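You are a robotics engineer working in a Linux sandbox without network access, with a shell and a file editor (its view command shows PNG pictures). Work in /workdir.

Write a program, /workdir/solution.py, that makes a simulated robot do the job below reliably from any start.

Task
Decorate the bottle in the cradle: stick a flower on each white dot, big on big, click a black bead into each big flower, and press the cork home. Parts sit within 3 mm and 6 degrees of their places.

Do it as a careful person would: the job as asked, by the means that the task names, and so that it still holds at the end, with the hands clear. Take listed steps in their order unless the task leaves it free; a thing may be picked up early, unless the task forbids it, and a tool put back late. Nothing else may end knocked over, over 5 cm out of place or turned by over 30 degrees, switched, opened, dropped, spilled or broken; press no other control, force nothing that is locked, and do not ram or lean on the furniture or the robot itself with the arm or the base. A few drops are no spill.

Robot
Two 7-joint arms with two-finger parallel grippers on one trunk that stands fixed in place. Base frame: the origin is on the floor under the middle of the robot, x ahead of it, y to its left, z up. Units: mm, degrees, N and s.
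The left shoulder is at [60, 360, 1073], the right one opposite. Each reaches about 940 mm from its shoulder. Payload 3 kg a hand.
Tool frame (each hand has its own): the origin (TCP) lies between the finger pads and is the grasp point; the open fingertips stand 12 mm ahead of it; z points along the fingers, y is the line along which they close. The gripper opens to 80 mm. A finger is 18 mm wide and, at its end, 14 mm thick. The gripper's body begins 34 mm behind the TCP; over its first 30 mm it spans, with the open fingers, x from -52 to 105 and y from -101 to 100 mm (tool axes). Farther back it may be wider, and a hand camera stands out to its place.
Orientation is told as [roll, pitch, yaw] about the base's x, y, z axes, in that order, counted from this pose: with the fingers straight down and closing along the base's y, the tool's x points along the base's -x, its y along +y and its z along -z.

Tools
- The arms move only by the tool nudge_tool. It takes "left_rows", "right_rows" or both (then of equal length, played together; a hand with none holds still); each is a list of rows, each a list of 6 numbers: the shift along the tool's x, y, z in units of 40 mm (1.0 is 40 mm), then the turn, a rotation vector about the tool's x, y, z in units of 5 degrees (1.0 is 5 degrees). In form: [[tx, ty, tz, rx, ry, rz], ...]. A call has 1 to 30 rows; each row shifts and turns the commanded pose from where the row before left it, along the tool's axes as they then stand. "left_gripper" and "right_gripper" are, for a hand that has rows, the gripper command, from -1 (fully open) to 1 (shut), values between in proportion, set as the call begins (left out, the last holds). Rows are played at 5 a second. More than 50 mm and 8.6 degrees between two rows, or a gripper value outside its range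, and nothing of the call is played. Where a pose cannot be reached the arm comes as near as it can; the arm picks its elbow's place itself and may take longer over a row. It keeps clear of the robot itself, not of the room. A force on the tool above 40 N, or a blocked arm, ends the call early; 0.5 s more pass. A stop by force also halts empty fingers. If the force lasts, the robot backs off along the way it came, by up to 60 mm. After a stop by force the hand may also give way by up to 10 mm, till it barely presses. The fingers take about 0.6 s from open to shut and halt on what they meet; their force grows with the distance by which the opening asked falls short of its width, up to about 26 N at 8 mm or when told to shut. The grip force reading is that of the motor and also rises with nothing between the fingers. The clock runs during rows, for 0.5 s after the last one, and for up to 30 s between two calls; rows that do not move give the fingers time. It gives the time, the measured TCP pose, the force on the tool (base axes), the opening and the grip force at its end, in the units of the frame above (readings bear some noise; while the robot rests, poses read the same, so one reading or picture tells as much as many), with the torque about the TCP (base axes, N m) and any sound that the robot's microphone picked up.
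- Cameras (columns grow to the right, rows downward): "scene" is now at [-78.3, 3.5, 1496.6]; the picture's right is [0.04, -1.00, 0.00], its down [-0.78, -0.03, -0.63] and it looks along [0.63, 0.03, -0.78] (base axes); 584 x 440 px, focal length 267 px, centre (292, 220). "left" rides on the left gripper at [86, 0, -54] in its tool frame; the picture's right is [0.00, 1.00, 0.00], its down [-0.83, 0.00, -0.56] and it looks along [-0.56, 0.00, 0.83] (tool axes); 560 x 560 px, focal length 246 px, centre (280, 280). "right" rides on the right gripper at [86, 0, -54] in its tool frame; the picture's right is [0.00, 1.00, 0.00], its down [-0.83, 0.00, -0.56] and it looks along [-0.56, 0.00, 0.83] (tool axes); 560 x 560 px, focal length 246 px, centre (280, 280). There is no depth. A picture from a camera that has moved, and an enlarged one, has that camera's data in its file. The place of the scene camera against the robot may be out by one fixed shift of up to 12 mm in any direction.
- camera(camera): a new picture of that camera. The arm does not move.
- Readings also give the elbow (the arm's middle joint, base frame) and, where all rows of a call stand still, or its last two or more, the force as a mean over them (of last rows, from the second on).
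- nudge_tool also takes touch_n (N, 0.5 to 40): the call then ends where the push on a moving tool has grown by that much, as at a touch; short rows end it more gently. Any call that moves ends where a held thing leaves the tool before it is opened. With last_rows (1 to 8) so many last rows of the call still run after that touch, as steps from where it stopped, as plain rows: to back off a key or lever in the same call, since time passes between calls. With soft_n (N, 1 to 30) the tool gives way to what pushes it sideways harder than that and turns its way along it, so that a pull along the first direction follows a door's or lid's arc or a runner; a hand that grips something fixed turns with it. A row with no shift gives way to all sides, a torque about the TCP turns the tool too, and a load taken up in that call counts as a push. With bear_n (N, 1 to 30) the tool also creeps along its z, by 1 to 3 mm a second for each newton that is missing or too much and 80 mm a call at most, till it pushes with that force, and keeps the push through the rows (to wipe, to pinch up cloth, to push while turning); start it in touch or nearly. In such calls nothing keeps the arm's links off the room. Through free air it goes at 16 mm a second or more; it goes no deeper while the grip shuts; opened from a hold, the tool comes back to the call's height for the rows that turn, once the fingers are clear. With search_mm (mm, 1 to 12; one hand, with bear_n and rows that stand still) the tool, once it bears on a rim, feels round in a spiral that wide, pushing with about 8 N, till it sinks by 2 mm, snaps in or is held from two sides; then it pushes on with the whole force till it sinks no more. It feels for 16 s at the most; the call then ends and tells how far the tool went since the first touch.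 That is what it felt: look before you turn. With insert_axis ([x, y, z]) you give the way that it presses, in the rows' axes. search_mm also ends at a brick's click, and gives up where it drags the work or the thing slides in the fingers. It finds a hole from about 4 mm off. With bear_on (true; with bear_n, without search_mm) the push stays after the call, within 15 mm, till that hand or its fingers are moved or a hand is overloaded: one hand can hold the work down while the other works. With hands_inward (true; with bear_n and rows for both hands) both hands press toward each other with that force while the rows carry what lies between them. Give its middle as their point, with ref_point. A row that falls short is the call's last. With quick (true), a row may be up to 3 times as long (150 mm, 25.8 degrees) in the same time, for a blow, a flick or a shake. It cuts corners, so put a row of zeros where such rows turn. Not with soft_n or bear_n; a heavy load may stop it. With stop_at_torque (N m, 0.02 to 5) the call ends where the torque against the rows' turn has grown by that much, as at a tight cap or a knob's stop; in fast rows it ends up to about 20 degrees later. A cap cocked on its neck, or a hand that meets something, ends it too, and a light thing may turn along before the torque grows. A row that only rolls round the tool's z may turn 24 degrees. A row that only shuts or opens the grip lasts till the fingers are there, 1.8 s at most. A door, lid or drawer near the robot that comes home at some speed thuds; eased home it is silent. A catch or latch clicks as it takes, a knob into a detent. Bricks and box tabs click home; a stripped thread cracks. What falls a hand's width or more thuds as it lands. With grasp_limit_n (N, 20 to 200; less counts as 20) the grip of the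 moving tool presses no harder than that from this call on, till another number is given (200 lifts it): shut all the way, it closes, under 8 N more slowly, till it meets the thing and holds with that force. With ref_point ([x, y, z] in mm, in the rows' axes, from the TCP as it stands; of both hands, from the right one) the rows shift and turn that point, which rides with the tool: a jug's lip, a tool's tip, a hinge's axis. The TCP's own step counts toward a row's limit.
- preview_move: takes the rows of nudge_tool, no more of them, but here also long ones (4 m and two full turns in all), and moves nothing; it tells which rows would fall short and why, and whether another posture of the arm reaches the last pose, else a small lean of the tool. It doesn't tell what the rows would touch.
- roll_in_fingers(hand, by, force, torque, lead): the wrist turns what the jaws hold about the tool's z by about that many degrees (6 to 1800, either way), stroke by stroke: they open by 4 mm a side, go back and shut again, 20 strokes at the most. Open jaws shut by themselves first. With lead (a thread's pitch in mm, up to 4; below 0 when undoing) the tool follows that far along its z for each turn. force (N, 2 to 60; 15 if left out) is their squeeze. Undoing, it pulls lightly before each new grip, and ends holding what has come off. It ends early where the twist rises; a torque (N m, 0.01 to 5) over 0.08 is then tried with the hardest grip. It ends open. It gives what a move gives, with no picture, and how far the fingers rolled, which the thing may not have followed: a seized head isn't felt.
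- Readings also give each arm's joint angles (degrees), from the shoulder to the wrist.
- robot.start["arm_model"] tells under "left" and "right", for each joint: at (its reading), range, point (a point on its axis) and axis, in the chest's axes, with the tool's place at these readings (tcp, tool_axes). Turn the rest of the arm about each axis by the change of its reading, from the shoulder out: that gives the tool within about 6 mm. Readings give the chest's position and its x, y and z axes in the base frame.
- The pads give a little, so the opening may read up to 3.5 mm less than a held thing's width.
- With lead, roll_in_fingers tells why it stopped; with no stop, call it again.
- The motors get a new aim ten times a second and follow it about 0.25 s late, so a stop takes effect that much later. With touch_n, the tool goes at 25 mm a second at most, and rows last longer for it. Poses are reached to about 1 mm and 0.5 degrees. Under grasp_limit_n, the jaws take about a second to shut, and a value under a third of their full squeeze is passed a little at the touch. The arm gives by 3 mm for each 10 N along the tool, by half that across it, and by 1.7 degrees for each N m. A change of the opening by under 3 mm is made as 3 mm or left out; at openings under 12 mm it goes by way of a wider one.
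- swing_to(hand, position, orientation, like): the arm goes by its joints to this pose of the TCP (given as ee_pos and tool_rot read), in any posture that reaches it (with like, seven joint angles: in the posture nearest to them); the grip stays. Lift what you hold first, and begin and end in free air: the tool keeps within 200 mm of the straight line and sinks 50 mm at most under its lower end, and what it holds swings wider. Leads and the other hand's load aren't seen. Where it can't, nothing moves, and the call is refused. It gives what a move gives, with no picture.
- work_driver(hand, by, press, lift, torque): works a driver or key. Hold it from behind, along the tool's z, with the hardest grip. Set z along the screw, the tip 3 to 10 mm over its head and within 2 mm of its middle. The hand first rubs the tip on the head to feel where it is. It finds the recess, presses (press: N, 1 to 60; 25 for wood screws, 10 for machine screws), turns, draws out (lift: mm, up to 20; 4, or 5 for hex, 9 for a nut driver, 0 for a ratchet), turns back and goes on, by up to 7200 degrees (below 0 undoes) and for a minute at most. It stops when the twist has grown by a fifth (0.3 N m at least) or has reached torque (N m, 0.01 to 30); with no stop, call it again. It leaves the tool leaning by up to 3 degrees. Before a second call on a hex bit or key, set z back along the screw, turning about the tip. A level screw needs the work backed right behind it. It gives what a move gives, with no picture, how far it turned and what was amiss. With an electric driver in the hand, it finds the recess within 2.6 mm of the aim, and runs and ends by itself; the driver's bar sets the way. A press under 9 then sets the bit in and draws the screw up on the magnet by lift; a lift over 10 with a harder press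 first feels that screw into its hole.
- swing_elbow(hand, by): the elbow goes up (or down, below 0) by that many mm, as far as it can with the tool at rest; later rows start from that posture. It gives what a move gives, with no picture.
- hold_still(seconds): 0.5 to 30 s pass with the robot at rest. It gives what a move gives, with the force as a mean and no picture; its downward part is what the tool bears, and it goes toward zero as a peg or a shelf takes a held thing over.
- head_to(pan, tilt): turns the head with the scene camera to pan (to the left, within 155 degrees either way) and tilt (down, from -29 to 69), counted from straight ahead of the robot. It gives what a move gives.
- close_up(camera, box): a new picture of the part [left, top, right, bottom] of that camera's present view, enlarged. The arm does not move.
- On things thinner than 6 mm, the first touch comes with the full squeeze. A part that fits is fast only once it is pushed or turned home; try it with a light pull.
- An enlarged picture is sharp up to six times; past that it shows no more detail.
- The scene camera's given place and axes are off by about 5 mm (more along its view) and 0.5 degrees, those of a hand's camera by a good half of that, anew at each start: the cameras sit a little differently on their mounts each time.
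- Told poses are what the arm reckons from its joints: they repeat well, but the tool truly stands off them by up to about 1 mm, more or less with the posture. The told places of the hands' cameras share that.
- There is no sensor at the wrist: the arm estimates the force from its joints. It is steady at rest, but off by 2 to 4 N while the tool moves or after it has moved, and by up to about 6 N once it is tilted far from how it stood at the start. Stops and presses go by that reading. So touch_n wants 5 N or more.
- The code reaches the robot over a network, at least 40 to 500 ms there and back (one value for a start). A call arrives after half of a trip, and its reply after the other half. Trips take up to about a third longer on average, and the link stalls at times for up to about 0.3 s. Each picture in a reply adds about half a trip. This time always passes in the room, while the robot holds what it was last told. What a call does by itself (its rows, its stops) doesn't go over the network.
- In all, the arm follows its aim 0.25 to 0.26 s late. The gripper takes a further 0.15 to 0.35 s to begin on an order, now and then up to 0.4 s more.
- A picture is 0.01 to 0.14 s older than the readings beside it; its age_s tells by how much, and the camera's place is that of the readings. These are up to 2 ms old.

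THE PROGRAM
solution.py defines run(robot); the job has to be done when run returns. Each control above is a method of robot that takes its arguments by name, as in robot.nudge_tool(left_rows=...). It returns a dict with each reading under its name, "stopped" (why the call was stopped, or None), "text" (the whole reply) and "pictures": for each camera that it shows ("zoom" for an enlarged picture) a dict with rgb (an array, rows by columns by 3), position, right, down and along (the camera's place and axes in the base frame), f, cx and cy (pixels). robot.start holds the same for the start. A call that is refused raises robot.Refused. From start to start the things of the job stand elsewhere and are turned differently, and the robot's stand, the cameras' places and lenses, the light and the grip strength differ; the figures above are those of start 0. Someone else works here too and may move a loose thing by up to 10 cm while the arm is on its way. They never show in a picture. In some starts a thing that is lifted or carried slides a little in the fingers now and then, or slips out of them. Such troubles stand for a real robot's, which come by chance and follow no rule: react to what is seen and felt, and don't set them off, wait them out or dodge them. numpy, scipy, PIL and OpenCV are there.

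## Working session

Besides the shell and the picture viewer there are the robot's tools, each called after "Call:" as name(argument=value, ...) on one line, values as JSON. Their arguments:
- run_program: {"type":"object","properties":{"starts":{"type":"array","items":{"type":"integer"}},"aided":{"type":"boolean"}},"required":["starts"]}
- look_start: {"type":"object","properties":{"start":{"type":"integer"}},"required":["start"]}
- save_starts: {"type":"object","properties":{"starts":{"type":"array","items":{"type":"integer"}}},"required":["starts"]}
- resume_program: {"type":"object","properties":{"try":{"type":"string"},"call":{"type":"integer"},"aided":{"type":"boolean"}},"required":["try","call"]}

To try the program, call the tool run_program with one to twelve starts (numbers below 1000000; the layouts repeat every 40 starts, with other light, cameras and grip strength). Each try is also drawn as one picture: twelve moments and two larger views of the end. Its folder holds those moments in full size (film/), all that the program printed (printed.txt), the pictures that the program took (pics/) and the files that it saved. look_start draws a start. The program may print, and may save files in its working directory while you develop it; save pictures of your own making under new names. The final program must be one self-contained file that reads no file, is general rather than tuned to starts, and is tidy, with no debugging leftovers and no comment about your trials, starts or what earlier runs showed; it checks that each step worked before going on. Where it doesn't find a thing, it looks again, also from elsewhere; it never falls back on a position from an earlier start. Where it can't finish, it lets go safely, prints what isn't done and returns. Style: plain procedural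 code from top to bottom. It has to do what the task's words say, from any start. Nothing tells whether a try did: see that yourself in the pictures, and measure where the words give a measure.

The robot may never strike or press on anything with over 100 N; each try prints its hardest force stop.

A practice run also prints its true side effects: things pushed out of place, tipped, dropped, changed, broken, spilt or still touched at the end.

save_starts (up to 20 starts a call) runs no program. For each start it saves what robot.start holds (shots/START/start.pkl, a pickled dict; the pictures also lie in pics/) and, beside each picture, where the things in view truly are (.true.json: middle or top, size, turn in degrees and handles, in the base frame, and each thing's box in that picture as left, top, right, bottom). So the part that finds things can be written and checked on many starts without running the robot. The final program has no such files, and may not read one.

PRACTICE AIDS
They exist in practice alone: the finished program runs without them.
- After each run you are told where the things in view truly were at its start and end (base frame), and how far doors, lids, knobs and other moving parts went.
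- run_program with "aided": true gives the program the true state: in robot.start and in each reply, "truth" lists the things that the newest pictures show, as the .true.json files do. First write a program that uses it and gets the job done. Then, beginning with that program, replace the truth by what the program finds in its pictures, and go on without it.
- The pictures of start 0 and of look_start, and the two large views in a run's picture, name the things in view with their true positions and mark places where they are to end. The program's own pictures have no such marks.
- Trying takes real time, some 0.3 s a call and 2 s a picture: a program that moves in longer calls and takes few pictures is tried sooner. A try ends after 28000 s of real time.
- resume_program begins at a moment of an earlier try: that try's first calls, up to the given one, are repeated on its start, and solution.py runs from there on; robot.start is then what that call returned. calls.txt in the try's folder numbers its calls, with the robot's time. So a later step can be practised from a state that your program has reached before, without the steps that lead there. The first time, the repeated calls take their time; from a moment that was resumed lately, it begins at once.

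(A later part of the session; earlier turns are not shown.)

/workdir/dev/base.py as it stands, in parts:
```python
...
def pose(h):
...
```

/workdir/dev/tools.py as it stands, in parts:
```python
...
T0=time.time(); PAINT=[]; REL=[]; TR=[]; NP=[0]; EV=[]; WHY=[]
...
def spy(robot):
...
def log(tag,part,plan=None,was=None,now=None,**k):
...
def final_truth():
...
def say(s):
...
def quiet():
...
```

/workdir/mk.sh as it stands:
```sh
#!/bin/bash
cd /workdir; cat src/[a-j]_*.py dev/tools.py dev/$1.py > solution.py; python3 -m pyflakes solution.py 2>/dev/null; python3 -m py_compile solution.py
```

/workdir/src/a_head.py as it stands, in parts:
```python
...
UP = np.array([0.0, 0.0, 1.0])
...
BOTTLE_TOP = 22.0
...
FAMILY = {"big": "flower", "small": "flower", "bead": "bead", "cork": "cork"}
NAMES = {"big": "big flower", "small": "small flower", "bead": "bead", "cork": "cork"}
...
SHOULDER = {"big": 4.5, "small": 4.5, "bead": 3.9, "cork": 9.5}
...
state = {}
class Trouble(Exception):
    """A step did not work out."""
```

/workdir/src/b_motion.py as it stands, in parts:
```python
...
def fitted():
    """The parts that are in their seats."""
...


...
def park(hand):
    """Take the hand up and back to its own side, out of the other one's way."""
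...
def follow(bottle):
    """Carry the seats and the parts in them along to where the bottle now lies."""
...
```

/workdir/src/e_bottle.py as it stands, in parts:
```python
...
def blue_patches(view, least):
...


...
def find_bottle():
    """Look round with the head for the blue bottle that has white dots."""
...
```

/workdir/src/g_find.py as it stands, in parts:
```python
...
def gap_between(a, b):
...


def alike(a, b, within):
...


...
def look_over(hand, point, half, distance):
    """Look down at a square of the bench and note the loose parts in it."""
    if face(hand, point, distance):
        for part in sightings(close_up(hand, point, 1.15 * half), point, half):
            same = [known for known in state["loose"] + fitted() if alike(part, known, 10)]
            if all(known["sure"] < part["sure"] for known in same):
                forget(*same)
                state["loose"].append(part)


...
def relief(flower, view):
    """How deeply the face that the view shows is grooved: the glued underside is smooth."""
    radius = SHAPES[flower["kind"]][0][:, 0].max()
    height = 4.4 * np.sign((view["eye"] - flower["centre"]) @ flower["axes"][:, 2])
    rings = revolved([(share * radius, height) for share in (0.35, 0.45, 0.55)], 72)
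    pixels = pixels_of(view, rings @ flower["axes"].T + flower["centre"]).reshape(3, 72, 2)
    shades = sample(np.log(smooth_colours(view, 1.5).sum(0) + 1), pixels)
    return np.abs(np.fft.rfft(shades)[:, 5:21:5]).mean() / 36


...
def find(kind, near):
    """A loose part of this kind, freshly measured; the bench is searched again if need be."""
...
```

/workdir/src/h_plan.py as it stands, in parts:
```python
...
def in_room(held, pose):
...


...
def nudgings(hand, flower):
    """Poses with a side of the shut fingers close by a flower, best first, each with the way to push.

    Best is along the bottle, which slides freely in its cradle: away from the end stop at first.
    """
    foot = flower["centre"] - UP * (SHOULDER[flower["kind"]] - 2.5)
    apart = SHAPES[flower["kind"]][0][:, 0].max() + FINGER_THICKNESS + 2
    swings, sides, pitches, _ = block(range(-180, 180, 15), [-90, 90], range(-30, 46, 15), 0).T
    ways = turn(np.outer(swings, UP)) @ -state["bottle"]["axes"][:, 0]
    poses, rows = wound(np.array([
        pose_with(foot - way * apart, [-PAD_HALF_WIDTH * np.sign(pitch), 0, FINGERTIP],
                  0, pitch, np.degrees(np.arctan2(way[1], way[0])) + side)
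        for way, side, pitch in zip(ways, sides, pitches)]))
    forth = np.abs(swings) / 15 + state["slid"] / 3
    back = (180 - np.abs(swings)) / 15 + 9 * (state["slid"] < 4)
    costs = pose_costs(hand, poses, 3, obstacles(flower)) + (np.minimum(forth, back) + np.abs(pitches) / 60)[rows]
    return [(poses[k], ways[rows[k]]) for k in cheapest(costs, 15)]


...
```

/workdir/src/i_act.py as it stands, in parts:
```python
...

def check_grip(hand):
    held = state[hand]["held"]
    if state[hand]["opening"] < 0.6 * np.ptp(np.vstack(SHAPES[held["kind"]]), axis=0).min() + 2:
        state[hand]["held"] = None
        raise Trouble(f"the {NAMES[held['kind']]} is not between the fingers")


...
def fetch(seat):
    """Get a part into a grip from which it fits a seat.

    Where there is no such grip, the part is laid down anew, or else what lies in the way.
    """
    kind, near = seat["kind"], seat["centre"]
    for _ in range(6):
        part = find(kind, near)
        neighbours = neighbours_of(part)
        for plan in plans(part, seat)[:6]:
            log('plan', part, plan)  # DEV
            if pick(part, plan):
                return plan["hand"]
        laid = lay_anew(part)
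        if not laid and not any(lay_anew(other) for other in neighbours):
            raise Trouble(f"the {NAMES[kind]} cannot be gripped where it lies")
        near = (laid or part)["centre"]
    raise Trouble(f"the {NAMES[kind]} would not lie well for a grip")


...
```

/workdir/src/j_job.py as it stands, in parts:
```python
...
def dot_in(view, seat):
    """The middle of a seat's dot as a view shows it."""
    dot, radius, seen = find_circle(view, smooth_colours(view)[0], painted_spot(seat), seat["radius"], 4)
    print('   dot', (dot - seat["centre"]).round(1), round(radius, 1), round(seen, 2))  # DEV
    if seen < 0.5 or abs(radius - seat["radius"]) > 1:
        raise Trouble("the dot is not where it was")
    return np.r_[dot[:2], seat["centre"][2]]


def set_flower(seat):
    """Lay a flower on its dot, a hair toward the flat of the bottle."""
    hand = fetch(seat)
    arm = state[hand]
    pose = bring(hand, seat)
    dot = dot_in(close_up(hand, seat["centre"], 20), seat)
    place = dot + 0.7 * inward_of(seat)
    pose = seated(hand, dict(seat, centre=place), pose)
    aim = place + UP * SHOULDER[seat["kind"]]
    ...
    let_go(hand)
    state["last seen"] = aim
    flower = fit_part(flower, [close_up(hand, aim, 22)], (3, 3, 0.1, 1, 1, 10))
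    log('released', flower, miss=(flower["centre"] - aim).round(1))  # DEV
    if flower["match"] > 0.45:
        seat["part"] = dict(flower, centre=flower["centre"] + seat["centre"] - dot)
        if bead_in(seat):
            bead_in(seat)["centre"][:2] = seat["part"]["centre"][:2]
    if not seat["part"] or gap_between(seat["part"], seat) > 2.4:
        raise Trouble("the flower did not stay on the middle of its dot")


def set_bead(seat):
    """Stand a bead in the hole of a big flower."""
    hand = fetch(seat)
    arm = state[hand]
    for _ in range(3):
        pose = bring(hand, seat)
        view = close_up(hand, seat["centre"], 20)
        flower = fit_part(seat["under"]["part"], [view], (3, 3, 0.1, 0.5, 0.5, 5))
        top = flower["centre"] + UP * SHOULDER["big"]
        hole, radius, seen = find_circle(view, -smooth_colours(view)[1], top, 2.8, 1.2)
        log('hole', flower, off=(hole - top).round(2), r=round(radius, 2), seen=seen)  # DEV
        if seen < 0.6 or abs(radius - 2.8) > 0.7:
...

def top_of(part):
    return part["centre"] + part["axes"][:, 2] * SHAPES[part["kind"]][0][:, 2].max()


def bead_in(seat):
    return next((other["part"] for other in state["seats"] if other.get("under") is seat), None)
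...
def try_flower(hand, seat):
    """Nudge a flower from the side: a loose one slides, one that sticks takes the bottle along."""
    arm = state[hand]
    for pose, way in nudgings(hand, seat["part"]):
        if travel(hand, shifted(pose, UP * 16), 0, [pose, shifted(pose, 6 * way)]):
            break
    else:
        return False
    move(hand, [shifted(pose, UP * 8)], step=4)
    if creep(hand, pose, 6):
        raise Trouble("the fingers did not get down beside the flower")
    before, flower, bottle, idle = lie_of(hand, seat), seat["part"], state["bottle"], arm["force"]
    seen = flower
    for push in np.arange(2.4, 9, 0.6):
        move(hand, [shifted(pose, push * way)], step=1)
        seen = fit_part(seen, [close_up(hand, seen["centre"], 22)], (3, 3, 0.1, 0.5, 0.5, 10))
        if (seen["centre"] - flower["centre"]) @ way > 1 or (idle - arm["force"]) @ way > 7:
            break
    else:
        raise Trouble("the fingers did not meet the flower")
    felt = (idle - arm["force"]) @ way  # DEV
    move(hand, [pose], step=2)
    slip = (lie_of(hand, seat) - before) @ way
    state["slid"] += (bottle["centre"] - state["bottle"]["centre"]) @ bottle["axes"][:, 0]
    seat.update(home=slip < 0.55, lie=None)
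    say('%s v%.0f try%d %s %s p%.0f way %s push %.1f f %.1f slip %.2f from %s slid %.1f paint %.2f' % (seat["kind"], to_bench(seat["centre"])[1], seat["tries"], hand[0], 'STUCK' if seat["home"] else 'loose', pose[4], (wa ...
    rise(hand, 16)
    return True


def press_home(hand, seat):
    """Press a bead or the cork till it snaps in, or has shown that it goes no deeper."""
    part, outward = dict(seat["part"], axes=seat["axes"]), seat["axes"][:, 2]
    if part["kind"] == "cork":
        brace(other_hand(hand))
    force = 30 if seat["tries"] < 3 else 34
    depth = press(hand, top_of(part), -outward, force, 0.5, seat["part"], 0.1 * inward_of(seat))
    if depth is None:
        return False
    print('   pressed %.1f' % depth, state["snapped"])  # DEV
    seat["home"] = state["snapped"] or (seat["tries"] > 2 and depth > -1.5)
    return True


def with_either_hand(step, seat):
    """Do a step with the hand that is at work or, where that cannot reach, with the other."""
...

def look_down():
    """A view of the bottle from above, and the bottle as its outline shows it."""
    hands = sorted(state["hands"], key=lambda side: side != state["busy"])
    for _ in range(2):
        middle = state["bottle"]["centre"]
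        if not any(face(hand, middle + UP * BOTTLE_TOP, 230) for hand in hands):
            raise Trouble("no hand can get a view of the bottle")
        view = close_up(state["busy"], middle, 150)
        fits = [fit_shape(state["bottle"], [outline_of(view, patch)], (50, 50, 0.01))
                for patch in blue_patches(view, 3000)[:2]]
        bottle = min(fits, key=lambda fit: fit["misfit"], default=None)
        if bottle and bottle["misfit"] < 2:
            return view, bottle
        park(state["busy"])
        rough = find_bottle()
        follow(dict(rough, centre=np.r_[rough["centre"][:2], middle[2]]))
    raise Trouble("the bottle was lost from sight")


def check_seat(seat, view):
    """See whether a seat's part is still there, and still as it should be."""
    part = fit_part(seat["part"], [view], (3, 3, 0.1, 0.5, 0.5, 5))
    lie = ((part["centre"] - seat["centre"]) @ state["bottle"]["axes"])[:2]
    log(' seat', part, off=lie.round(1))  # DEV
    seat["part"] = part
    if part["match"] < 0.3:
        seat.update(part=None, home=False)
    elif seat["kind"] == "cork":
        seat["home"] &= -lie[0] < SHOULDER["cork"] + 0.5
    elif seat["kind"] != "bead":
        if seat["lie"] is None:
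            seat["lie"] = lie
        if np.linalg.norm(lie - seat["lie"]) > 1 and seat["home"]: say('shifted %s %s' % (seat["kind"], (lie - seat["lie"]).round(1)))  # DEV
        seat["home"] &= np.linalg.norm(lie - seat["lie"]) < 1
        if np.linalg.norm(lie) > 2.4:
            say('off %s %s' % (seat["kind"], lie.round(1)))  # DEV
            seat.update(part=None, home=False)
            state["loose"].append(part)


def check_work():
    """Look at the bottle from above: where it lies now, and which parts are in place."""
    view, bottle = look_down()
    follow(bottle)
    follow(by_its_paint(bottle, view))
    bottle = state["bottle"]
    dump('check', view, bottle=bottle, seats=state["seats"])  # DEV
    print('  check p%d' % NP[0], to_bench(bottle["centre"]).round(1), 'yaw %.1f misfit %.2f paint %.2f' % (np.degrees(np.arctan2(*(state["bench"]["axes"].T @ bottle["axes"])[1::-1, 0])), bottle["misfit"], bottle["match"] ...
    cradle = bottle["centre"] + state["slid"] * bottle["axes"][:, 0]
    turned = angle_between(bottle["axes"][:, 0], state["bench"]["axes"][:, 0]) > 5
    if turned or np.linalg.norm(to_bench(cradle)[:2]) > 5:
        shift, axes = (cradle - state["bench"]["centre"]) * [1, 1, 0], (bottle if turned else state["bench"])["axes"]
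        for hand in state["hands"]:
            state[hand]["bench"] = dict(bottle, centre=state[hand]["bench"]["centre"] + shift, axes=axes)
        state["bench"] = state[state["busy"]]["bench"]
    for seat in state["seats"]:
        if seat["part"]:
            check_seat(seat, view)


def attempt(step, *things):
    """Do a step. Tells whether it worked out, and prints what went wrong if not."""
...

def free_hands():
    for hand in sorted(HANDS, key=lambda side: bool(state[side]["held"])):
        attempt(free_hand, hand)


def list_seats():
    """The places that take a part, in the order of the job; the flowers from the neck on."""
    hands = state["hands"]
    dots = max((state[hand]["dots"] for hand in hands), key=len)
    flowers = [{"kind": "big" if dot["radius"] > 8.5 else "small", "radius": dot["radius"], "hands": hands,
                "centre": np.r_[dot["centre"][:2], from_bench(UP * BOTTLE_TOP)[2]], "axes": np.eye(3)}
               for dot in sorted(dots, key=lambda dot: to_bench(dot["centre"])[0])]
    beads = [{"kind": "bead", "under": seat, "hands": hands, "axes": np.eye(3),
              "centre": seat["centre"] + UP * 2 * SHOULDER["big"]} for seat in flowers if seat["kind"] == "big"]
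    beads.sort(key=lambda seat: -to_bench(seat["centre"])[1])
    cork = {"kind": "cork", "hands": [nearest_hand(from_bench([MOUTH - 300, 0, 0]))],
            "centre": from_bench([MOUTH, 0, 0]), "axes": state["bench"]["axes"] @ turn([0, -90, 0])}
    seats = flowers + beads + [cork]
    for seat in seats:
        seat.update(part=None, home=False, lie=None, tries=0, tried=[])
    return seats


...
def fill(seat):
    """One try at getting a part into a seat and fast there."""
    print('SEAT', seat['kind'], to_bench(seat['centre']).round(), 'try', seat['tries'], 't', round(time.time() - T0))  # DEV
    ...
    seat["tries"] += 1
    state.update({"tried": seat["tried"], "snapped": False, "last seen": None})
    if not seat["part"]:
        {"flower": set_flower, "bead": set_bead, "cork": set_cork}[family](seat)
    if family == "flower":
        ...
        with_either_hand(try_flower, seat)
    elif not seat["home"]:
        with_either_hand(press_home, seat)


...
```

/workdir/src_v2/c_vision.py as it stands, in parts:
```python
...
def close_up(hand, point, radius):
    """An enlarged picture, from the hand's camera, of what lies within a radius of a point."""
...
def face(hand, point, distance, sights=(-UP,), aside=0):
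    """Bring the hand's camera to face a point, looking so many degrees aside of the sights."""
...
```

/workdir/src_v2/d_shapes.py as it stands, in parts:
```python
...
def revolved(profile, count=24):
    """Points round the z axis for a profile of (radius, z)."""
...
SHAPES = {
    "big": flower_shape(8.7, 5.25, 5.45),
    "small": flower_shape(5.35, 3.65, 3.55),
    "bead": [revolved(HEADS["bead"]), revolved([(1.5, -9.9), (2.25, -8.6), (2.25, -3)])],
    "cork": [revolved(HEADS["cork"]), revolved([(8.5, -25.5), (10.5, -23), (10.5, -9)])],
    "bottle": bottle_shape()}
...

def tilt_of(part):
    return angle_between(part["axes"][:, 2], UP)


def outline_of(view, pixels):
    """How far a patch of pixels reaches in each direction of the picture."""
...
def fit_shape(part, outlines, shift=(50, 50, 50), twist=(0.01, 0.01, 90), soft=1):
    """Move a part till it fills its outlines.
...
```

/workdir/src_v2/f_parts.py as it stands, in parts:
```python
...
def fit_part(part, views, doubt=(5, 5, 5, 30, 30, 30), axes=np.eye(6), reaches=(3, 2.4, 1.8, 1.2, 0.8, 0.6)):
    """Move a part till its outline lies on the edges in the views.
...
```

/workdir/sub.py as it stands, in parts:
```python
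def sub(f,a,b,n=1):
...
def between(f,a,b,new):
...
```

```bash
cd /workdir; cat runs/034*/out.txt runs/035*/out.txt | grep -E "^(big|small)" | sed 's/  */ /g; s/(true[^)]*)//; s/ paint.*//; s/moved [-0-9.]* //' | cut -c1-110; grep -h released runs/03[45]*/log.txt | sed 's/.*miss//' | tr '\n' ' '
```

```text
big v-22 try1 l STUCK pitch 0 way [-1. -0.] push 5.3 f 2.2 slip 0.22  from [ 0.5 -0. ] slid 1.3
big v23 try1 r STUCK pitch 0 way [-1. -0.] push 3.2 f 3.3 slip 0.01  from [-0.3 -1.5] slid 2.7
big v-6 try1 r STUCK pitch 0 way [-1. -0.] push 5.3 f 0.1 slip -0.15  from [-0. 0.5] slid 4.3
small v28 try1 l STUCK pitch 0 way [-1. 0.] push 4.6 f 2.8 slip 0.06  from [ 1.2 -0.3] slid 5.7
small v-24 try1 r STUCK pitch 0 way [-1. -0.] push 5.3 f 0.8 slip -0.16  from [1.1 0.7] slid 7.4
small v10 try1 r STUCK pitch 0 way [-1. 0.] push 6.0 f 2.5 slip 0.15  from [-0.2 0.7] slid 9.1
big v-20 try1 l STUCK pitch 0 way [-1. -0.] push 6.0 f 3.4 slip -0.04  from [-0.2 -0.2] slid 1.3
big v24 try2 l STUCK pitch 0 way [-1. 0.] push 5.3 f 3.8 slip 0.21  from [-0.2 0. ] slid 3.4
big v-7 try1 l STUCK pitch 0 way [-1. 0.] push 6.7 f 3.8 slip 0.01  from [-2.3 0.7] slid 5.9
small v28 try1 l STUCK pitch 0 way [-1. 0.] push 4.6 f 0.8 slip 0.13  from [-0.6 0.2] slid 7.8
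small v-25 try1 l STUCK pitch 0 way [-1. -0.] push 4.6 f 2.8 slip 0.06  from [1. 0.1] slid 9.3
small v7 try1 r STUCK pitch -15 way [-1. -0.] push 3.2 f 0.3 slip -0.20  from [ 0.3 -0.6] slid 11.1
big v-20 try2 l loose pitch -15 way [-1. 0.3] push 4.6 f 1.9 slip 1.84  from [-1.6 -1.9] slid 11.2
big v-19 try3 l STUCK pitch -15 way [-1. 0.3] push 5.3 f 2.1 slip 0.06  from [-3.2 -1.4] slid 12.9
big v-21 try1 r loose pitch 0 way [-1. -0.] push 4.6 f 0.3 slip 1.97  from [-1.5 0.2] slid -0.1
big v-20 try2 l STUCK pitch 0 way [-1. -0.] push 6.0 f 3.9 slip 0.08  from [ 0.1 -0.6] slid 1.6
big v23 try1 r loose pitch 0 way [-1. 0.] push 5.3 f 0.6 slip 1.55  from [-1. -1.2] slid 1.9
big v24 try2 l STUCK pitch 0 way [-1. -0.] push 6.0 f 1.3 slip 0.10  from [-0.7 -0.2] slid 3.2
big v-9 try1 r STUCK pitch 0 way [-1. 0.] push 3.9 f 0.4 slip -0.05  from [0.4 1.7] slid 4.5
small v26 try2 r STUCK pitch 0 way [-1. 0.] push 4.6 f 1.7 slip 0.18  from [-0.2 -0.8] slid 5.8
small v-29 try1 r STUCK pitch 0 way [-1. -0.] push 4.6 f 1.4 slip 0.25  from [0.4 1.4] slid 7.3
small v6 try1 r STUCK pitch 0 way [-1. 0.] push 3.9 f 1.6 slip 0.08  from [ 0.9 -0.4] slid 8.7
big v-20 try3 l STUCK pitch -15 way [-1. 0.3] push 6.0 f 2.7 slip 0.09  from [-3.7 -1.6] slid 1.5
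big v-22 try1 r STUCK pitch 0 way [-1. -0.] push 5.3 f 0.5 slip 0.00  from [-0.9 0.1] slid 1.7
big v22 try1 r STUCK pitch 0 way [-1. -0.] push 5.3 f 3.3 slip -0.09  from [-0.2 -0.1] slid 4.0
big v-9 try1 r STUCK pitch 0 way [-1. 0.] push 3.9 f 0.9 slip 0.03  from [0.4 1.7] slid 5.6
small v26 try1 r STUCK pitch 0 way [-1. 0.] push 5.3 f 2.7 slip 0.08  from [0.2 0.4] slid 8.2
small v-26 try1 r STUCK pitch 0 way [-1. -0.] push 3.9 f 2.8 slip 0.06  from [0.7 1.9] slid 10.0
small v7 try1 l loose pitch 0 way [-1. -0.] push 5.3 f 2.3 slip 2.26  from [-0.4 -0.1] slid 10.1
small v7 try2 l STUCK pitch 0 way [-1. -0.] push 5.3 f 1.2 slip 0.21  from [-2.5 -0.3] slid 12.3
big v-20 try1 l loose p0 way [-1. -0.] push 4.8 f 0.3 slip 1.11 from [-0.4 -0.6] slid 0.3
big v-19 try2 l loose p0 way [-1. -0.] push 4.2 f 0.5 slip 1.44 from [-1.5 -0.3] slid 0.5
big v-19 try3 l STUCK p0 way [-1. -0.] push 4.8 f 1.1 slip 0.05 from [-1. 0.3] slid 1.5
big v26 try1 l STUCK p0 way [-1. -0.] push 4.8 f 3.2 slip -0.04 from [-0.6 -1.9] slid 2.1
big v25 try2 l STUCK p0 way [-1. 0.] push 4.8 f 1.6 slip -0.05 from [-1.3 -0.7] slid 4.2
big v-22 try3 r loose p45 way [ 1. -0.] push 4.8 f 0.0 slip 1.64 from [-0.5 -0.3] slid 4.3
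big v23 try2 r STUCK p45 way [-1. -0.] push 4.8 f 0.3 slip 0.06 from [-1.3 -1.6] slid 6.3
big v-22 try0 r loose p45 way [ 1. -0.] push 6.0 f 0.6 slip 2.07 from [ 1.6 -0.1] slid 5.1
big v23 try0 r STUCK p45 way [-1. -0.] push 5.4 f 0.6 slip 0.12 from [-1.3 -1.2] slid 6.9
big v-20 try0 l STUCK p0 way [1. 0.] push 4.8 f 1.5 slip 0.16 from [-0.9 0.8] slid 5.1
big v26 try0 l STUCK p0 way [1. 0.] push 5.4 f 1.3 slip 0.04 from [-0.8 -0.4] slid 2.3
big v-18 try0 l STUCK p0 way [-1. -0.] push 4.8 f 1.9 slip 0.15 from [-1.2 0.1] slid 3.4
big v26 try0 l STUCK p0 way [-1. 0.] push 4.8 f 3.0 slip 0.04 from [-1.4 -0.3] slid 5.7
big v-19 try0 l STUCK p0 way [1. 0.] push 4.8 f 2.4 slip -0.02 from [-0.8 1. ] slid 4.1
big v27 try0 l STUCK p0 way [1. 0.] push 5.4 f 2.7 slip 0.16 from [-0.8 -0.3] slid 2.3
big v-18 try0 l STUCK p0 way [-1. -0.] push 4.8 f 1.8 slip -0.01 from [-1.3 0.3] slid 3.6
big v26 try0 l STUCK p0 way [-1. 0.] push 4.8 f 0.7 slip -0.02 from [-1.5 -0.1] slid 4.9
big v-18 try0 l STUCK p0 way [ 1. -0.] push 4.8 f 1.4 slip 0.01 from [-0.8 1. ] slid 3.7
big v26 try0 l STUCK p0 way [-1. -0.] push 4.2 f 0.5 slip -0.10 from [-1.5 -0.2] slid 4.8
big v-20 try0 l STUCK p0 way [1. 0.] push 6.0 f 3.8 slip 0.23 from [-0.7 1.1] slid 3.2
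big v26 try0 l STUCK p0 way [-1. -0.] push 4.8 f 2.9 slip 0.16 from [-1.5 -0.1] slid 5.2
big v-19 try0 l STUCK p0 way [1. 0.] push 5.4 f 4.5 slip 0.08 from [-0.7 1.2] slid 4.3
big v26 try0 l STUCK p0 way [ 1. -0.] push 4.8 f 3.2 slip -0.05 from [-0.6 -0.1] slid 3.0
big v-19 try0 l STUCK p0 way [-1. -0.] push 4.8 f 1.0 slip -0.12 from [-1.5 0.5] slid 4.4
big v27 try0 l STUCK p0 way [ 1. -0.] push 4.8 f 0.2 slip -0.05 from [-0.6 -0. ] slid 2.8
big v-19 try0 l STUCK p0 way [-1. 0.] push 4.2 f 0.5 slip 0.15 from [-1.4 0.5] slid 3.9
big v26 try0 l STUCK p0 way [-1. -0.] push 4.2 f 2.3 slip -0.13 from [-1.7 0.1] slid 4.7
big v-21 try2 r STUCK p0 way [-1. -0.] push 3.6 f -0.4 slip 0.19 from [0.7 1.4] slid 1.2
big v23 try1 r STUCK p0 way [-1. -0.] push 4.2 f 0.6 slip 0.00 from [0.7 1.5] slid 2.7
big v-22 try2 l STUCK p0 way [-1. 0.] push 4.2 f 0.9 slip 0.22 from [1.2 1.3] slid 3.7
big v24 try1 l STUCK p0 way [-1. -0.] push 5.4 f 2.0 slip 0.14 from [ 1.3 -0.6] slid 5.2
big v-22 try0 l STUCK p0 way [1. 0.] push 4.8 f 2.9 slip 0.17 from [1.5 1. ] slid 4.2
big v24 try0 l STUCK p0 way [ 1. -0.] push 5.4 f -0.8 slip 0.24 from [1.7 0.2] slid 3.7
big v-22 try0 l STUCK p0 way [-1. 0.] push 4.2 f 3.0 slip 0.11 from [0.9 1. ] slid 4.9
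big v23 try0 l STUCK p0 way [ 1. -0.] push 4.8 f 0.5 slip 0.16 from [1.8 0.1] slid 4.1
big v-22 try0 l STUCK p0 way [ 1. -0.] push 4.8 f 2.6 slip 0.05 from [1.6 0.8] slid 2.8
big v23 try0 l STUCK p0 way [-1. -0.] push 4.8 f 2.9 slip 0.20 from [ 1. -1.6] slid 4.0
big v-23 try0 l STUCK p0 way [ 1. -0.] push 4.2 f 3.5 slip 0.05 from [1.7 0.7] slid 3.0
big v24 try0 l STUCK p0 way [-1. -0.] push 4.2 f 1.4 slip -0.04 from [ 1. -1.5] slid 3.8
big v-22 try0 l STUCK p0 way [-1. -0.] push 6.6 f -1.2 slip 0.10 from [-0.5 1. ] slid 5.1
big v23 try0 l STUCK p0 way [ 1. -0.] push 5.4 f -0.1 slip 0.16 from [ 1.8 -0. ] slid 4.0
big v-22 try0 l STUCK p0 way [-1. 0.] push 4.2 f 1.6 slip -0.21 from [-0.6 1.2] slid 5.0
big v23 try0 l STUCK p0 way [ 1. -0.] push 5.4 f 1.1 slip 0.07 from [ 2. -0.1] slid 3.6
big v-22 try0 l STUCK p0 way [-1. 0.] push 4.8 f 1.2 slip -0.18 from [-0.9 0.9] slid 5.0
big v23 try0 l STUCK p0 way [ 1. -0.] push 5.4 f 2.9 slip -0.11 from [ 2.1 -0.4] slid 3.5
big v23 try0 l STUCK p0 way [-1. -0.] push 4.8 f -0.5 slip 0.47 from [ 1.2 -0.8] slid 4.1
big v-21 try0 l STUCK p0 way [ 1. -0.] push 5.4 f 2.5 slip 0.08 from [0.5 0.8] slid 2.7
big v25 try0 l STUCK p0 way [-1. -0.] push 4.2 f 5.7 slip -0.26 from [ 0.8 -0.7] slid 4.3
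big v-23 try1 r STUCK p0 way [-1. -0.] push 5.4 f 4.2 slip -0.24 from [0.5 0.8] slid 1.8
big v22 try1 r loose p0 way [-1. -0.] push 3.0 f 1.4 slip 0.66 from [-0.4 -0.6] slid 2.6
big v23 try2 r STUCK p0 way [-1. -0.] push 4.2 f 0.4 slip 0.26 from [-1. -0.4] slid 3.8
big v-22 try1 r loose p0 way [-1. -0.] push 4.2 f 1.1 slip 1.86 from [0.4 1. ] slid 4.2
big v22 try2 r loose p0 way [ 1. -0.] push 4.8 f -0.9 slip 1.24 from [-0.1 -0.2] slid 3.3
big v-22 try0 r STUCK p0 way [-1. -0.] push 4.8 f 3.4 slip 0.20 from [-1.4 0.9] slid 4.7
big v23 try0 r STUCK p0 way [ 1. -0.] push 5.4 f 2.1 slip 0.07 from [ 1.5 -0.7] slid 3.5
big v-21 try0 r STUCK p0 way [-1. -0.] push 4.2 f -0.6 slip -0.25 from [-1.5 1.1] slid 5.0
big v23 try0 r STUCK p0 way [ 1. -0.] push 5.4 f 3.1 slip 0.20 from [ 1.4 -0.5] slid 3.7
big v-20 try0 r STUCK p0 way [-1. -0.] push 4.2 f 2.5 slip -0.03 from [-1.4 1. ] slid 5.4
big v24 try0 r STUCK p0 way [ 1. -0.] push 5.4 f 7.3 slip -0.11 from [ 1.6 -0.3] slid 5.1
big v-22 try0 r STUCK p0 way [ 1. -0.] push 6.6 f 2.2 slip -0.13 from [-0.2 1.8] slid 2.9
big v24 try0 r STUCK p0 way [-1. -0.] push 3.6 f 3.2 slip 0.01 from [ 0.1 -0.3] slid 3.9
big v-20 try0 r STUCK p0 way [-1. -0.] push 4.2 f 2.0 slip 0.30 from [-1.3 1.3] slid 5.1
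big v24 try0 r STUCK p0 way [ 1. -0.] push 6.0 f 2.8 slip 0.34 from [ 1.6 -0.2] slid 3.3
big v-20 try0 r STUCK p0 way [-1. -0.] push 4.2 f 3.1 slip 0.24 from [-1.4 1.3] slid 4.5
big v24 try0 r STUCK p0 way [1. 0.] push 4.8 f 2.2 slip 0.19 from [ 1.6 -0.1] slid 3.0
big v-20 try0 r STUCK p0 way [-1. -0.] push 4.2 f 3.0 slip 0.10 from [-1.5 1.3] slid 4.2
big v24 try0 r STUCK p0 way [ 1. -0.] push 5.4 f 2.2 slip 0.15 from [ 1.6 -0. ] slid 3.1
big v25 try0 r loose p0 way [-1. 0.] push 4.2 f 0.4 slip 2.28 from [-0.2 0.5] slid 2.7
big v-19 try0 r loose p0 way [-1. -0.] push 4.2 f -0.1 slip 1.66 from [-2.3 -1. ] slid 2.5
big v25 try0 l STUCK p0 way [-1. -0.] push 4.8 f 2.9 slip 0.14 from [-1.1 -1.4] slid 4.0
big v24 try0 r STUCK p0 way [ 1. -0.] push 4.8 f 2.0 slip 0.09 from [ 0.2 -1.3] slid 3.5
big v-21 try1 r STUCK p0 way [-1. 0.] push 5.4 f 0.8 slip 0.01 from [-0.6 0.9] slid 1.5
big v24 try1 r STUCK p0 way [-1. -0.] push 4.8 f 0.9 slip 0.09 from [-1.2 -1.2] slid 2.4
big v-22 try1 r STUCK p0 way [-1. 0.] push 4.8 f 1.5 slip 0.10 from [-0.7 0.9] slid 3.3
big v23 try1 r STUCK p0 way [-1. -0.] push 5.4 f 5.3 slip 0.13 from [-1.2 -1.1] slid 4.4
big v-21 try0 r STUCK p0 way [1. 0.] push 5.4 f 2.9 slip 0.10 from [-0. 0.5] slid 2.5
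big v25 try0 r STUCK p0 way [-1. -0.] push 4.8 f -0.1 slip 0.14 from [-1.1 -1.3] slid 3.3
big v-21 try0 r STUCK p0 way [-1. -0.] push 4.8 f 0.4 slip -0.18 from [-0.9 0.4] slid 5.2
big v24 try0 r loose p0 way [ 1. -0.] push 4.8 f 0.1 slip 1.09 from [-0.3 -0.5] slid 4.5
big v-21 try0 r STUCK p0 way [1. 0.] push 4.8 f 0.7 slip 0.02 from [0.2 0.4] slid 2.7
big v24 try0 r STUCK p0 way [-1. -0.] push 4.8 f 1.3 slip 0.23 from [-0.4 -1.7] slid 3.4
big v-20 try0 r STUCK p0 way [-1. -0.] push 4.2 f 0.7 slip -0.14 from [-1. 0.3] slid 4.3
big v26 try0 r loose p0 way [ 1. -0.] push 4.8 f 0.1 slip 1.13 from [ 0.6 -0.9] slid 3.9
big v-20 try0 r STUCK p0 way [-1. -0.] push 4.8 f 5.9 slip -0.18 from [-1.1 0.2] slid 4.9
big v26 try0 r loose p0 way [ 1. -0.] push 5.4 f 0.7 slip 1.93 from [ 1.8 -1.5] slid 4.0
big v-20 try0 r STUCK p0 way [1. 0.] push 6.0 f 3.1 slip -0.03 from [ 0.2 -0.1] slid 2.4
big v26 try0 l STUCK p0 way [-1. -0.] push 4.8 f 2.0 slip -0.21 from [-0.6 -2.8] slid 3.4
big v-22 try0 l STUCK p0 way [-1. 0.] push 4.2 f 0.5 slip -0.08 from [-0.9 0.3] slid 4.3
big v23 try0 l STUCK p0 way [ 1. -0.] push 4.8 f 2.3 slip -0.13 from [ 0.2 -2.6] slid 3.1
big v-23 try0 l STUCK p0 way [-1. 0.] push 5.4 f 2.2 slip -0.34 from [-1.1 0.1] slid 3.7
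big v21 try0 l STUCK p0 way [-1. -0.] push 6.0 f 0.2 slip -0.05 from [-0.6 -4. ] slid 4.1
big v-24 try0 l STUCK p0 way [ 1. -0.] push 5.4 f 0.6 slip 0.14 from [ 0.2 -0.2] slid 2.9
big v23 try0 l STUCK p0 way [-1. -0.] push 4.8 f 2.7 slip 0.04 from [-0.7 -3.1] slid 4.3
big v-24 try0 l STUCK p0 way [1. 0.] push 5.4 f 2.0 slip 0.14 from [ 0.2 -0.2] slid 3.3
big v23 try0 l STUCK p0 way [-1. -0.] push 4.8 f -0.1 slip -0.20 from [-0.7 -3.4] slid 5.6
 [ 0.6 -0.5 -0. ]  [-0.8  0.1  0. ]  [ 0.2 -0.3 -0. ]  [ 0.4 -0.4 -0. ]  [ 0.3 -0.4  0. ]  [ 0.1  0.2 -0. ]  [ 0.7 -0.2 -0. ]  [ 0.2  0.3 -0. ]  [ 0.2  1.7 -0. ]  [ 0.6  0.1 -0. ]  [-0.9 -0.6 -0. ]  [-1.  -0.3  0. ]  [-0.5  0.3 -0.1]  [ 0.1 -0.6 -0. ]  [-0.5 -0.4 -0. ]  [ 0.1 -0.  -0.1]  [ 0.5  0.2 -0. ]  [-0.5 -0.6 -0. ]  [ 0.1 -0.2 -0. ]  [ 0.4 -0.8 -0. ]  [-0.4 -0.3 -0.1]  [ 0.6  0.1 -0.1]  [ 0.7  0.  -0.1]  [ 0.3  0.3 -0. ]  [ 0.7  0.4 -0. ]  [ 0.1 -0.1 -0. ]  [-0.   0.1 -0. ]  [ 0.   0.1 -0. ]  [-0.4 -0.2 -0. ]  [-0.4  0.4 -0. ]  [ 0.1  0.5 -0. ]  [ 0.6  0.1 -0. ]  [ 1.3 -0.  -0. ]  [ 0.2 -0.1 -0.1]  [-0.2 -0.1 -0.1]  [-0.4 -0.2 -0. ]  [ 3.6 -1.6 -0. ]  [-0.1  0.1 -0.1]  [ 0.4  0.8 -0.1]  [-0.2 -0.  -0.1] 
```

```bash
cd /workdir; cp -r src src_v3; cat sub.py; cat > /tmp/e1.py <<'EOF'
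from sub import *
D='src/d_shapes.py'; G='src/g_find.py'; H='src/h_plan.py'; I='src/i_act.py'; J='src/j_job.py'
sub(D,'''def tilt_of(part):''','''def radius_of(part):
    return SHAPES[part["kind"]][0][:, 0].max()


def top_of(part):
    return part["centre"] + part["axes"][:, 2] * SHAPES[part["kind"]][0][:, 2].max()


def tilt_of(part):''')
sub(J,'''def top_of(part):
    return part["centre"] + part["axes"][:, 2] * SHAPES[part["kind"]][0][:, 2].max()


''','')
sub(G,'''    radius = SHAPES[flower["kind"]][0][:, 0].max()
    height''','''    height''')
sub(G,'''revolved([(share * radius, height) for''','''revolved([(share * radius_of(flower), height) for''')
sub(H,'''SHAPES[flower["kind"]][0][:, 0].max() + FINGER''','''radius_of(flower) + FINGER''')
sub(G,'''            same = [known for known in state["loose"] + fitted() if alike(part, known, 10)]''',
'''            same = [known for known in state["loose"] + fitted()
                    if alike(part, known, max(10, radius_of(known)))]''')
sub(I,'''    Where there is no such grip, the part is laid down anew, or else what lies in the way.
    """
    kind, near = seat["kind"], seat["centre"]
    for _ in range(6):
        part = find(kind, near)
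''','''    A part that sits badly in the seat is taken up again. Where there is no such grip, the part
    is laid down anew, or else what lies in the way.
    """
    kind, near, stray = seat["kind"], seat["centre"], seat["part"]
    seat.update(part=None, stuck=False)
    state["loose"] += [stray] if stray else []
    for _ in range(6):
        part, stray = stray or find(kind, near), None
''')
sub(J,'''    if seen < 0.5 or abs(radius''','''    if seen < 0.75 or abs(radius''')
sub(J,'''def set_flower(seat):''','''def astray(seat):
    """Whether a flower lies so far off its dot that it has to be taken up again."""
    limit = 2.7 if seat["stuck"] else 2.1
    return FAMILY[seat["kind"]] == "flower" and gap_between(seat["part"], seat) > limit


def set_flower(seat):''')
sub(J,'''        check_grip(hand)
        flower = in_room(arm["held"], arm["pose"])
''','''        check_grip(hand)
        if arm["pose"][2] > pose[2] + 3:
            raise Trouble("the flower did not get down to its dot")
        flower = in_room(arm["held"], arm["pose"])
''')
sub(J,'''    if not seat["part"] or gap_between(seat["part"], seat) > 2.4:''','''    if not seat["part"] or astray(seat):''')
sub(J,'''    """Stand a bead in the hole of a big flower."""
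''','''    """Stand a bead in the hole of a big flower."""
    seat["centre"] = top_of(seat["under"]["part"])
''')
sub(J,'''    seat.update(home=slip < 0.55, lie=None)
''','''    seat["home"] = seat["stuck"] = slip < 0.45
    seat["lie"] = None
''')
between(J,'def look_down():','def check_work():','''def look_down():
    """A view of the bottle from above, and the bottle as its outline shows it."""
    hands = sorted(state["hands"], key=lambda side: side != state["busy"])
    for _ in range(2):
        middle = state["bottle"]["centre"]
        if any(face(hand, middle + UP * BOTTLE_TOP, 230) for hand in hands):
            view = close_up(state["busy"], middle, 150)
            fits = [fit_shape(state["bottle"], [outline_of(view, patch)], (50, 50, 0.01))
                    for patch in blue_patches(view, 3000)[:2]]
            bottle = min(fits, key=lambda fit: fit["misfit"], default=None)
            if bottle and bottle["misfit"] < 2:
                return view, bottle
        park(state["busy"])
        rough = find_bottle()
        follow(dict(rough, centre=np.r_[rough["centre"][:2], middle[2]]))
    raise Trouble("the bottle was lost from sight")


def check_seat(seat, view):
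    """See whether a seat's part is still there, and still as it should be."""
    hand, doubt = state["busy"], (3, 3, 0.1, 0.5, 0.5, 5)
    part = fit_part(seat["part"], [view], doubt)
    if part["match"] < 0.4 and face(hand, seat["centre"], 165):
        say('closer %s %.2f' % (seat["kind"], part["match"]))  # DEV
        part = fit_part(seat["part"], [close_up(hand, seat["centre"], 30)], doubt)
    lie = ((part["centre"] - seat["centre"]) @ state["bottle"]["axes"])[:2]
    log(' seat', part, off=lie.round(1))  # DEV
    seat["part"] = part
    if part["match"] < 0.3:
        print(f"a {NAMES[seat['kind']]} has left its place")
        say('gone %s %.2f' % (seat["kind"], part["match"]))  # DEV
        seat.update(part=None, home=False)
        look_over(hand, seat["centre"], 125, 280)
    elif seat["kind"] == "cork":
        seat["home"] &= -lie[0] < SHOULDER["cork"] + 0.5
    elif seat["kind"] != "bead":
        if seat["lie"] is None:
            seat["lie"] = lie
        if np.linalg.norm(lie - seat["lie"]) > 1 and seat["stuck"]: say('shifted %s %s' % (seat["kind"], (lie - seat["lie"]).round(1)))  # DEV
        seat["stuck"] &= np.linalg.norm(lie - seat["lie"]) < 1
        seat["home"] &= seat["stuck"] and not astray(seat)
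        if astray(seat): say('off %s %s stuck %s' % (seat["kind"], lie.round(1), seat["stuck"]))  # DEV


''')
sub(J,'''        if seat["part"]:
            check_seat(seat, view)''','''        if seat["part"] and seat.get("under", seat)["part"]:
            check_seat(seat, view)''')
sub(J,'''seat.update(part=None, home=False, lie=None, tries=0, tried=[])''','''seat.update(part=None, stuck=False, home=False, lie=None, tries=0, tried=[])''')
sub(J,'''    if not seat["part"]:
        {"flower"''','''    if not seat["part"] or astray(seat):
        {"flower"''')
sub(J,'''    elif not seat["home"]:
        with_either_hand(press_home, seat)
''','''    elif not seat["home"]:
        with_either_hand(press_home, seat)
''')
sub(J,'''    state.update({"tried": seat["tried"], "snapped": False, "last seen": None})
''','''    state.update({"tried": seat["tried"], "snapped": False, "last seen": None})
''')
sub(J,'''    seat["home"] = state["snapped"] or (seat["tries"] > 2 and depth > -1.5)
''','''    seat["home"] = state["snapped"] or (seat["tries"] > 2 and depth > -1.5)
    if seat["home"] and "under" in seat:
        # The snap may shake the flower loose: it is pressed and tried once more.
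        seat["under"].update(home=False, tries=0)
''')
sub(J,'''        free_hands()
        attempt(check_work)
''','''        free_hands()
        if not worked:
            attempt(park, state["busy"])
        attempt(check_work)
''')
EOF
python3 /tmp/e1.py && ./mk.sh full; grep -n "def between" -A8 sub.py | head -3; sed -n '/^def look_down/,/^def attempt/p' src/j_job.py | grep -n "^def"
```

```text
def sub(f,a,b,n=1):
    f='/workdir/src/'+f if '/' not in f else f
    s=open(f).read(); assert s.count(a)>=1,(f,a); open(f,'w').write(s.replace(a,b) if n==0 else s.replace(a,b,n))
def between(f,a,b,new):
    f='/workdir/src/'+f
    s=open(f).read(); i=s.index(a); j=s.index(b,i) if b else len(s); open(f,'w').write(s[:i]+new+s[j:])
4:def between(f,a,b,new):
5-    f='/workdir/src/'+f
6-    s=open(f).read(); i=s.index(a); j=s.index(b,i) if b else len(s); open(f,'w').write(s[:i]+new+s[j:])
1:def look_down():
20:def check_seat(seat, view):
41:def check_work():
61:def attempt(step, *things):Traceback (most recent call last):
  File "/tmp/e1.py", line 62, in <module>
    between(J,'def look_down():','def check_work():','''def look_down():
    ~~~~~~~^^^^^^^^^^^^^^^^^^^^^^^^^^^^^^^^^^^^^^^^^^^^^^^^^^^^^^^^^^^^^
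        """A view of the bottle from above, and the bottle as its outline shows it."""
        ^^^^^^^^^^^^^^^^^^^^^^^^^^^^^^^^^^^^^^^^^^^^^^^^^^^^^^^^^^^^^^^^^^^^^^^^^^^^^^
    ...<41 lines>...
    
    
    ''')
    ^^^^
  File "/workdir/sub.py", line 6, in between
    s=open(f).read(); i=s.index(a); j=s.index(b,i) if b else len(s); open(f,'w').write(s[:i]+new+s[j:])
      ~~~~^^^
FileNotFoundError: [Errno 2] No such file or directory: '/workdir/src/src/j_job.py'
```

```bash
cd /workdir; rm -r src; cp -r src_v3 src; sed -i "s#    f='/workdir/src/'+f\$#    f='/workdir/src/'+f if '/' not in f else f#" sub.py; PYTHONPATH=/workdir python3 /tmp/e1.py && ./mk.sh full; diff -r src_v3 src | grep -c '^[<>]'; grep -n "def dot_in" -B12 src/j_job.py | head -5
```

```text
90
1-# ---------------------------------------------------------------- the steps of the job
2-
3-def inward_of(seat):
4-    """The level way from a seat to the bottle's middle line; nothing for a seat near that line."""
5-    across = state["bottle"]["axes"][:, 1]
```

```bash
cd /workdir; cat > dev/ex21.py <<'EOF'
real_run=run
def run(robot):
    spy(robot); quiet()
    real_run(robot)
    say('HOME %s tries %s real %d'%(''.join(str(int(s['home'])) for s in state['seats']),[s['tries'] for s in state['seats']],time.time()-T0))
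    final_truth()
    say('--- extra')
    for seat in state['seats'][:6]:
        if seat['part']:
            attempt(with_either_hand,try_flower,seat); attempt(check_work)
    real_rise=rise
    def spy_rise(hand,height=25):
        if state[hand]['held']:
            f0=state[hand]['force']; fs=[]
            for k in range(6):
                real_rise(hand,1.5); fs.append(round(float((state[hand]['force']-f0)[2]),1))
            say('pull %s'%fs)
        real_rise(hand,height)
    globals()['rise']=spy_rise
    seat=state['seats'][4]
    b0=state['bottle']['centre']
    attempt(set_flower,seat); globals()['rise']=real_rise
    free_hands(); attempt(check_work)
    say('bottle moved %s'%(state['bottle']['centre']-b0).round(1))
    seat.update(home=False,tries=0)
    attempt(fill,seat); free_hands(); attempt(check_work); final_truth()
EOF
./mk.sh ex21; sed -i 's/say(.%s v%.0f try%d %s %s p%.0f way %s push %.1f f %.1f slip %.2f from %s slid %.1f paint %.2f. % .*$/say("%s v%.0f t%d %s %s p%.0f u%+.0f slip %.2f slid %.0f" % (seat["kind"], to_bench(seat["centre"])[1], seat["tries"], hand[0], "ok" if seat["home"] else "LOOSE", pose[4], way @ bottle["axes"][:, 0], slip, state["slid"]))  # DEV/; /felt = (idle - arm\["force"\]) @ way  # DEV/d' src/j_job.py; ./mk.sh ex21
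```

```text
(no output)
```

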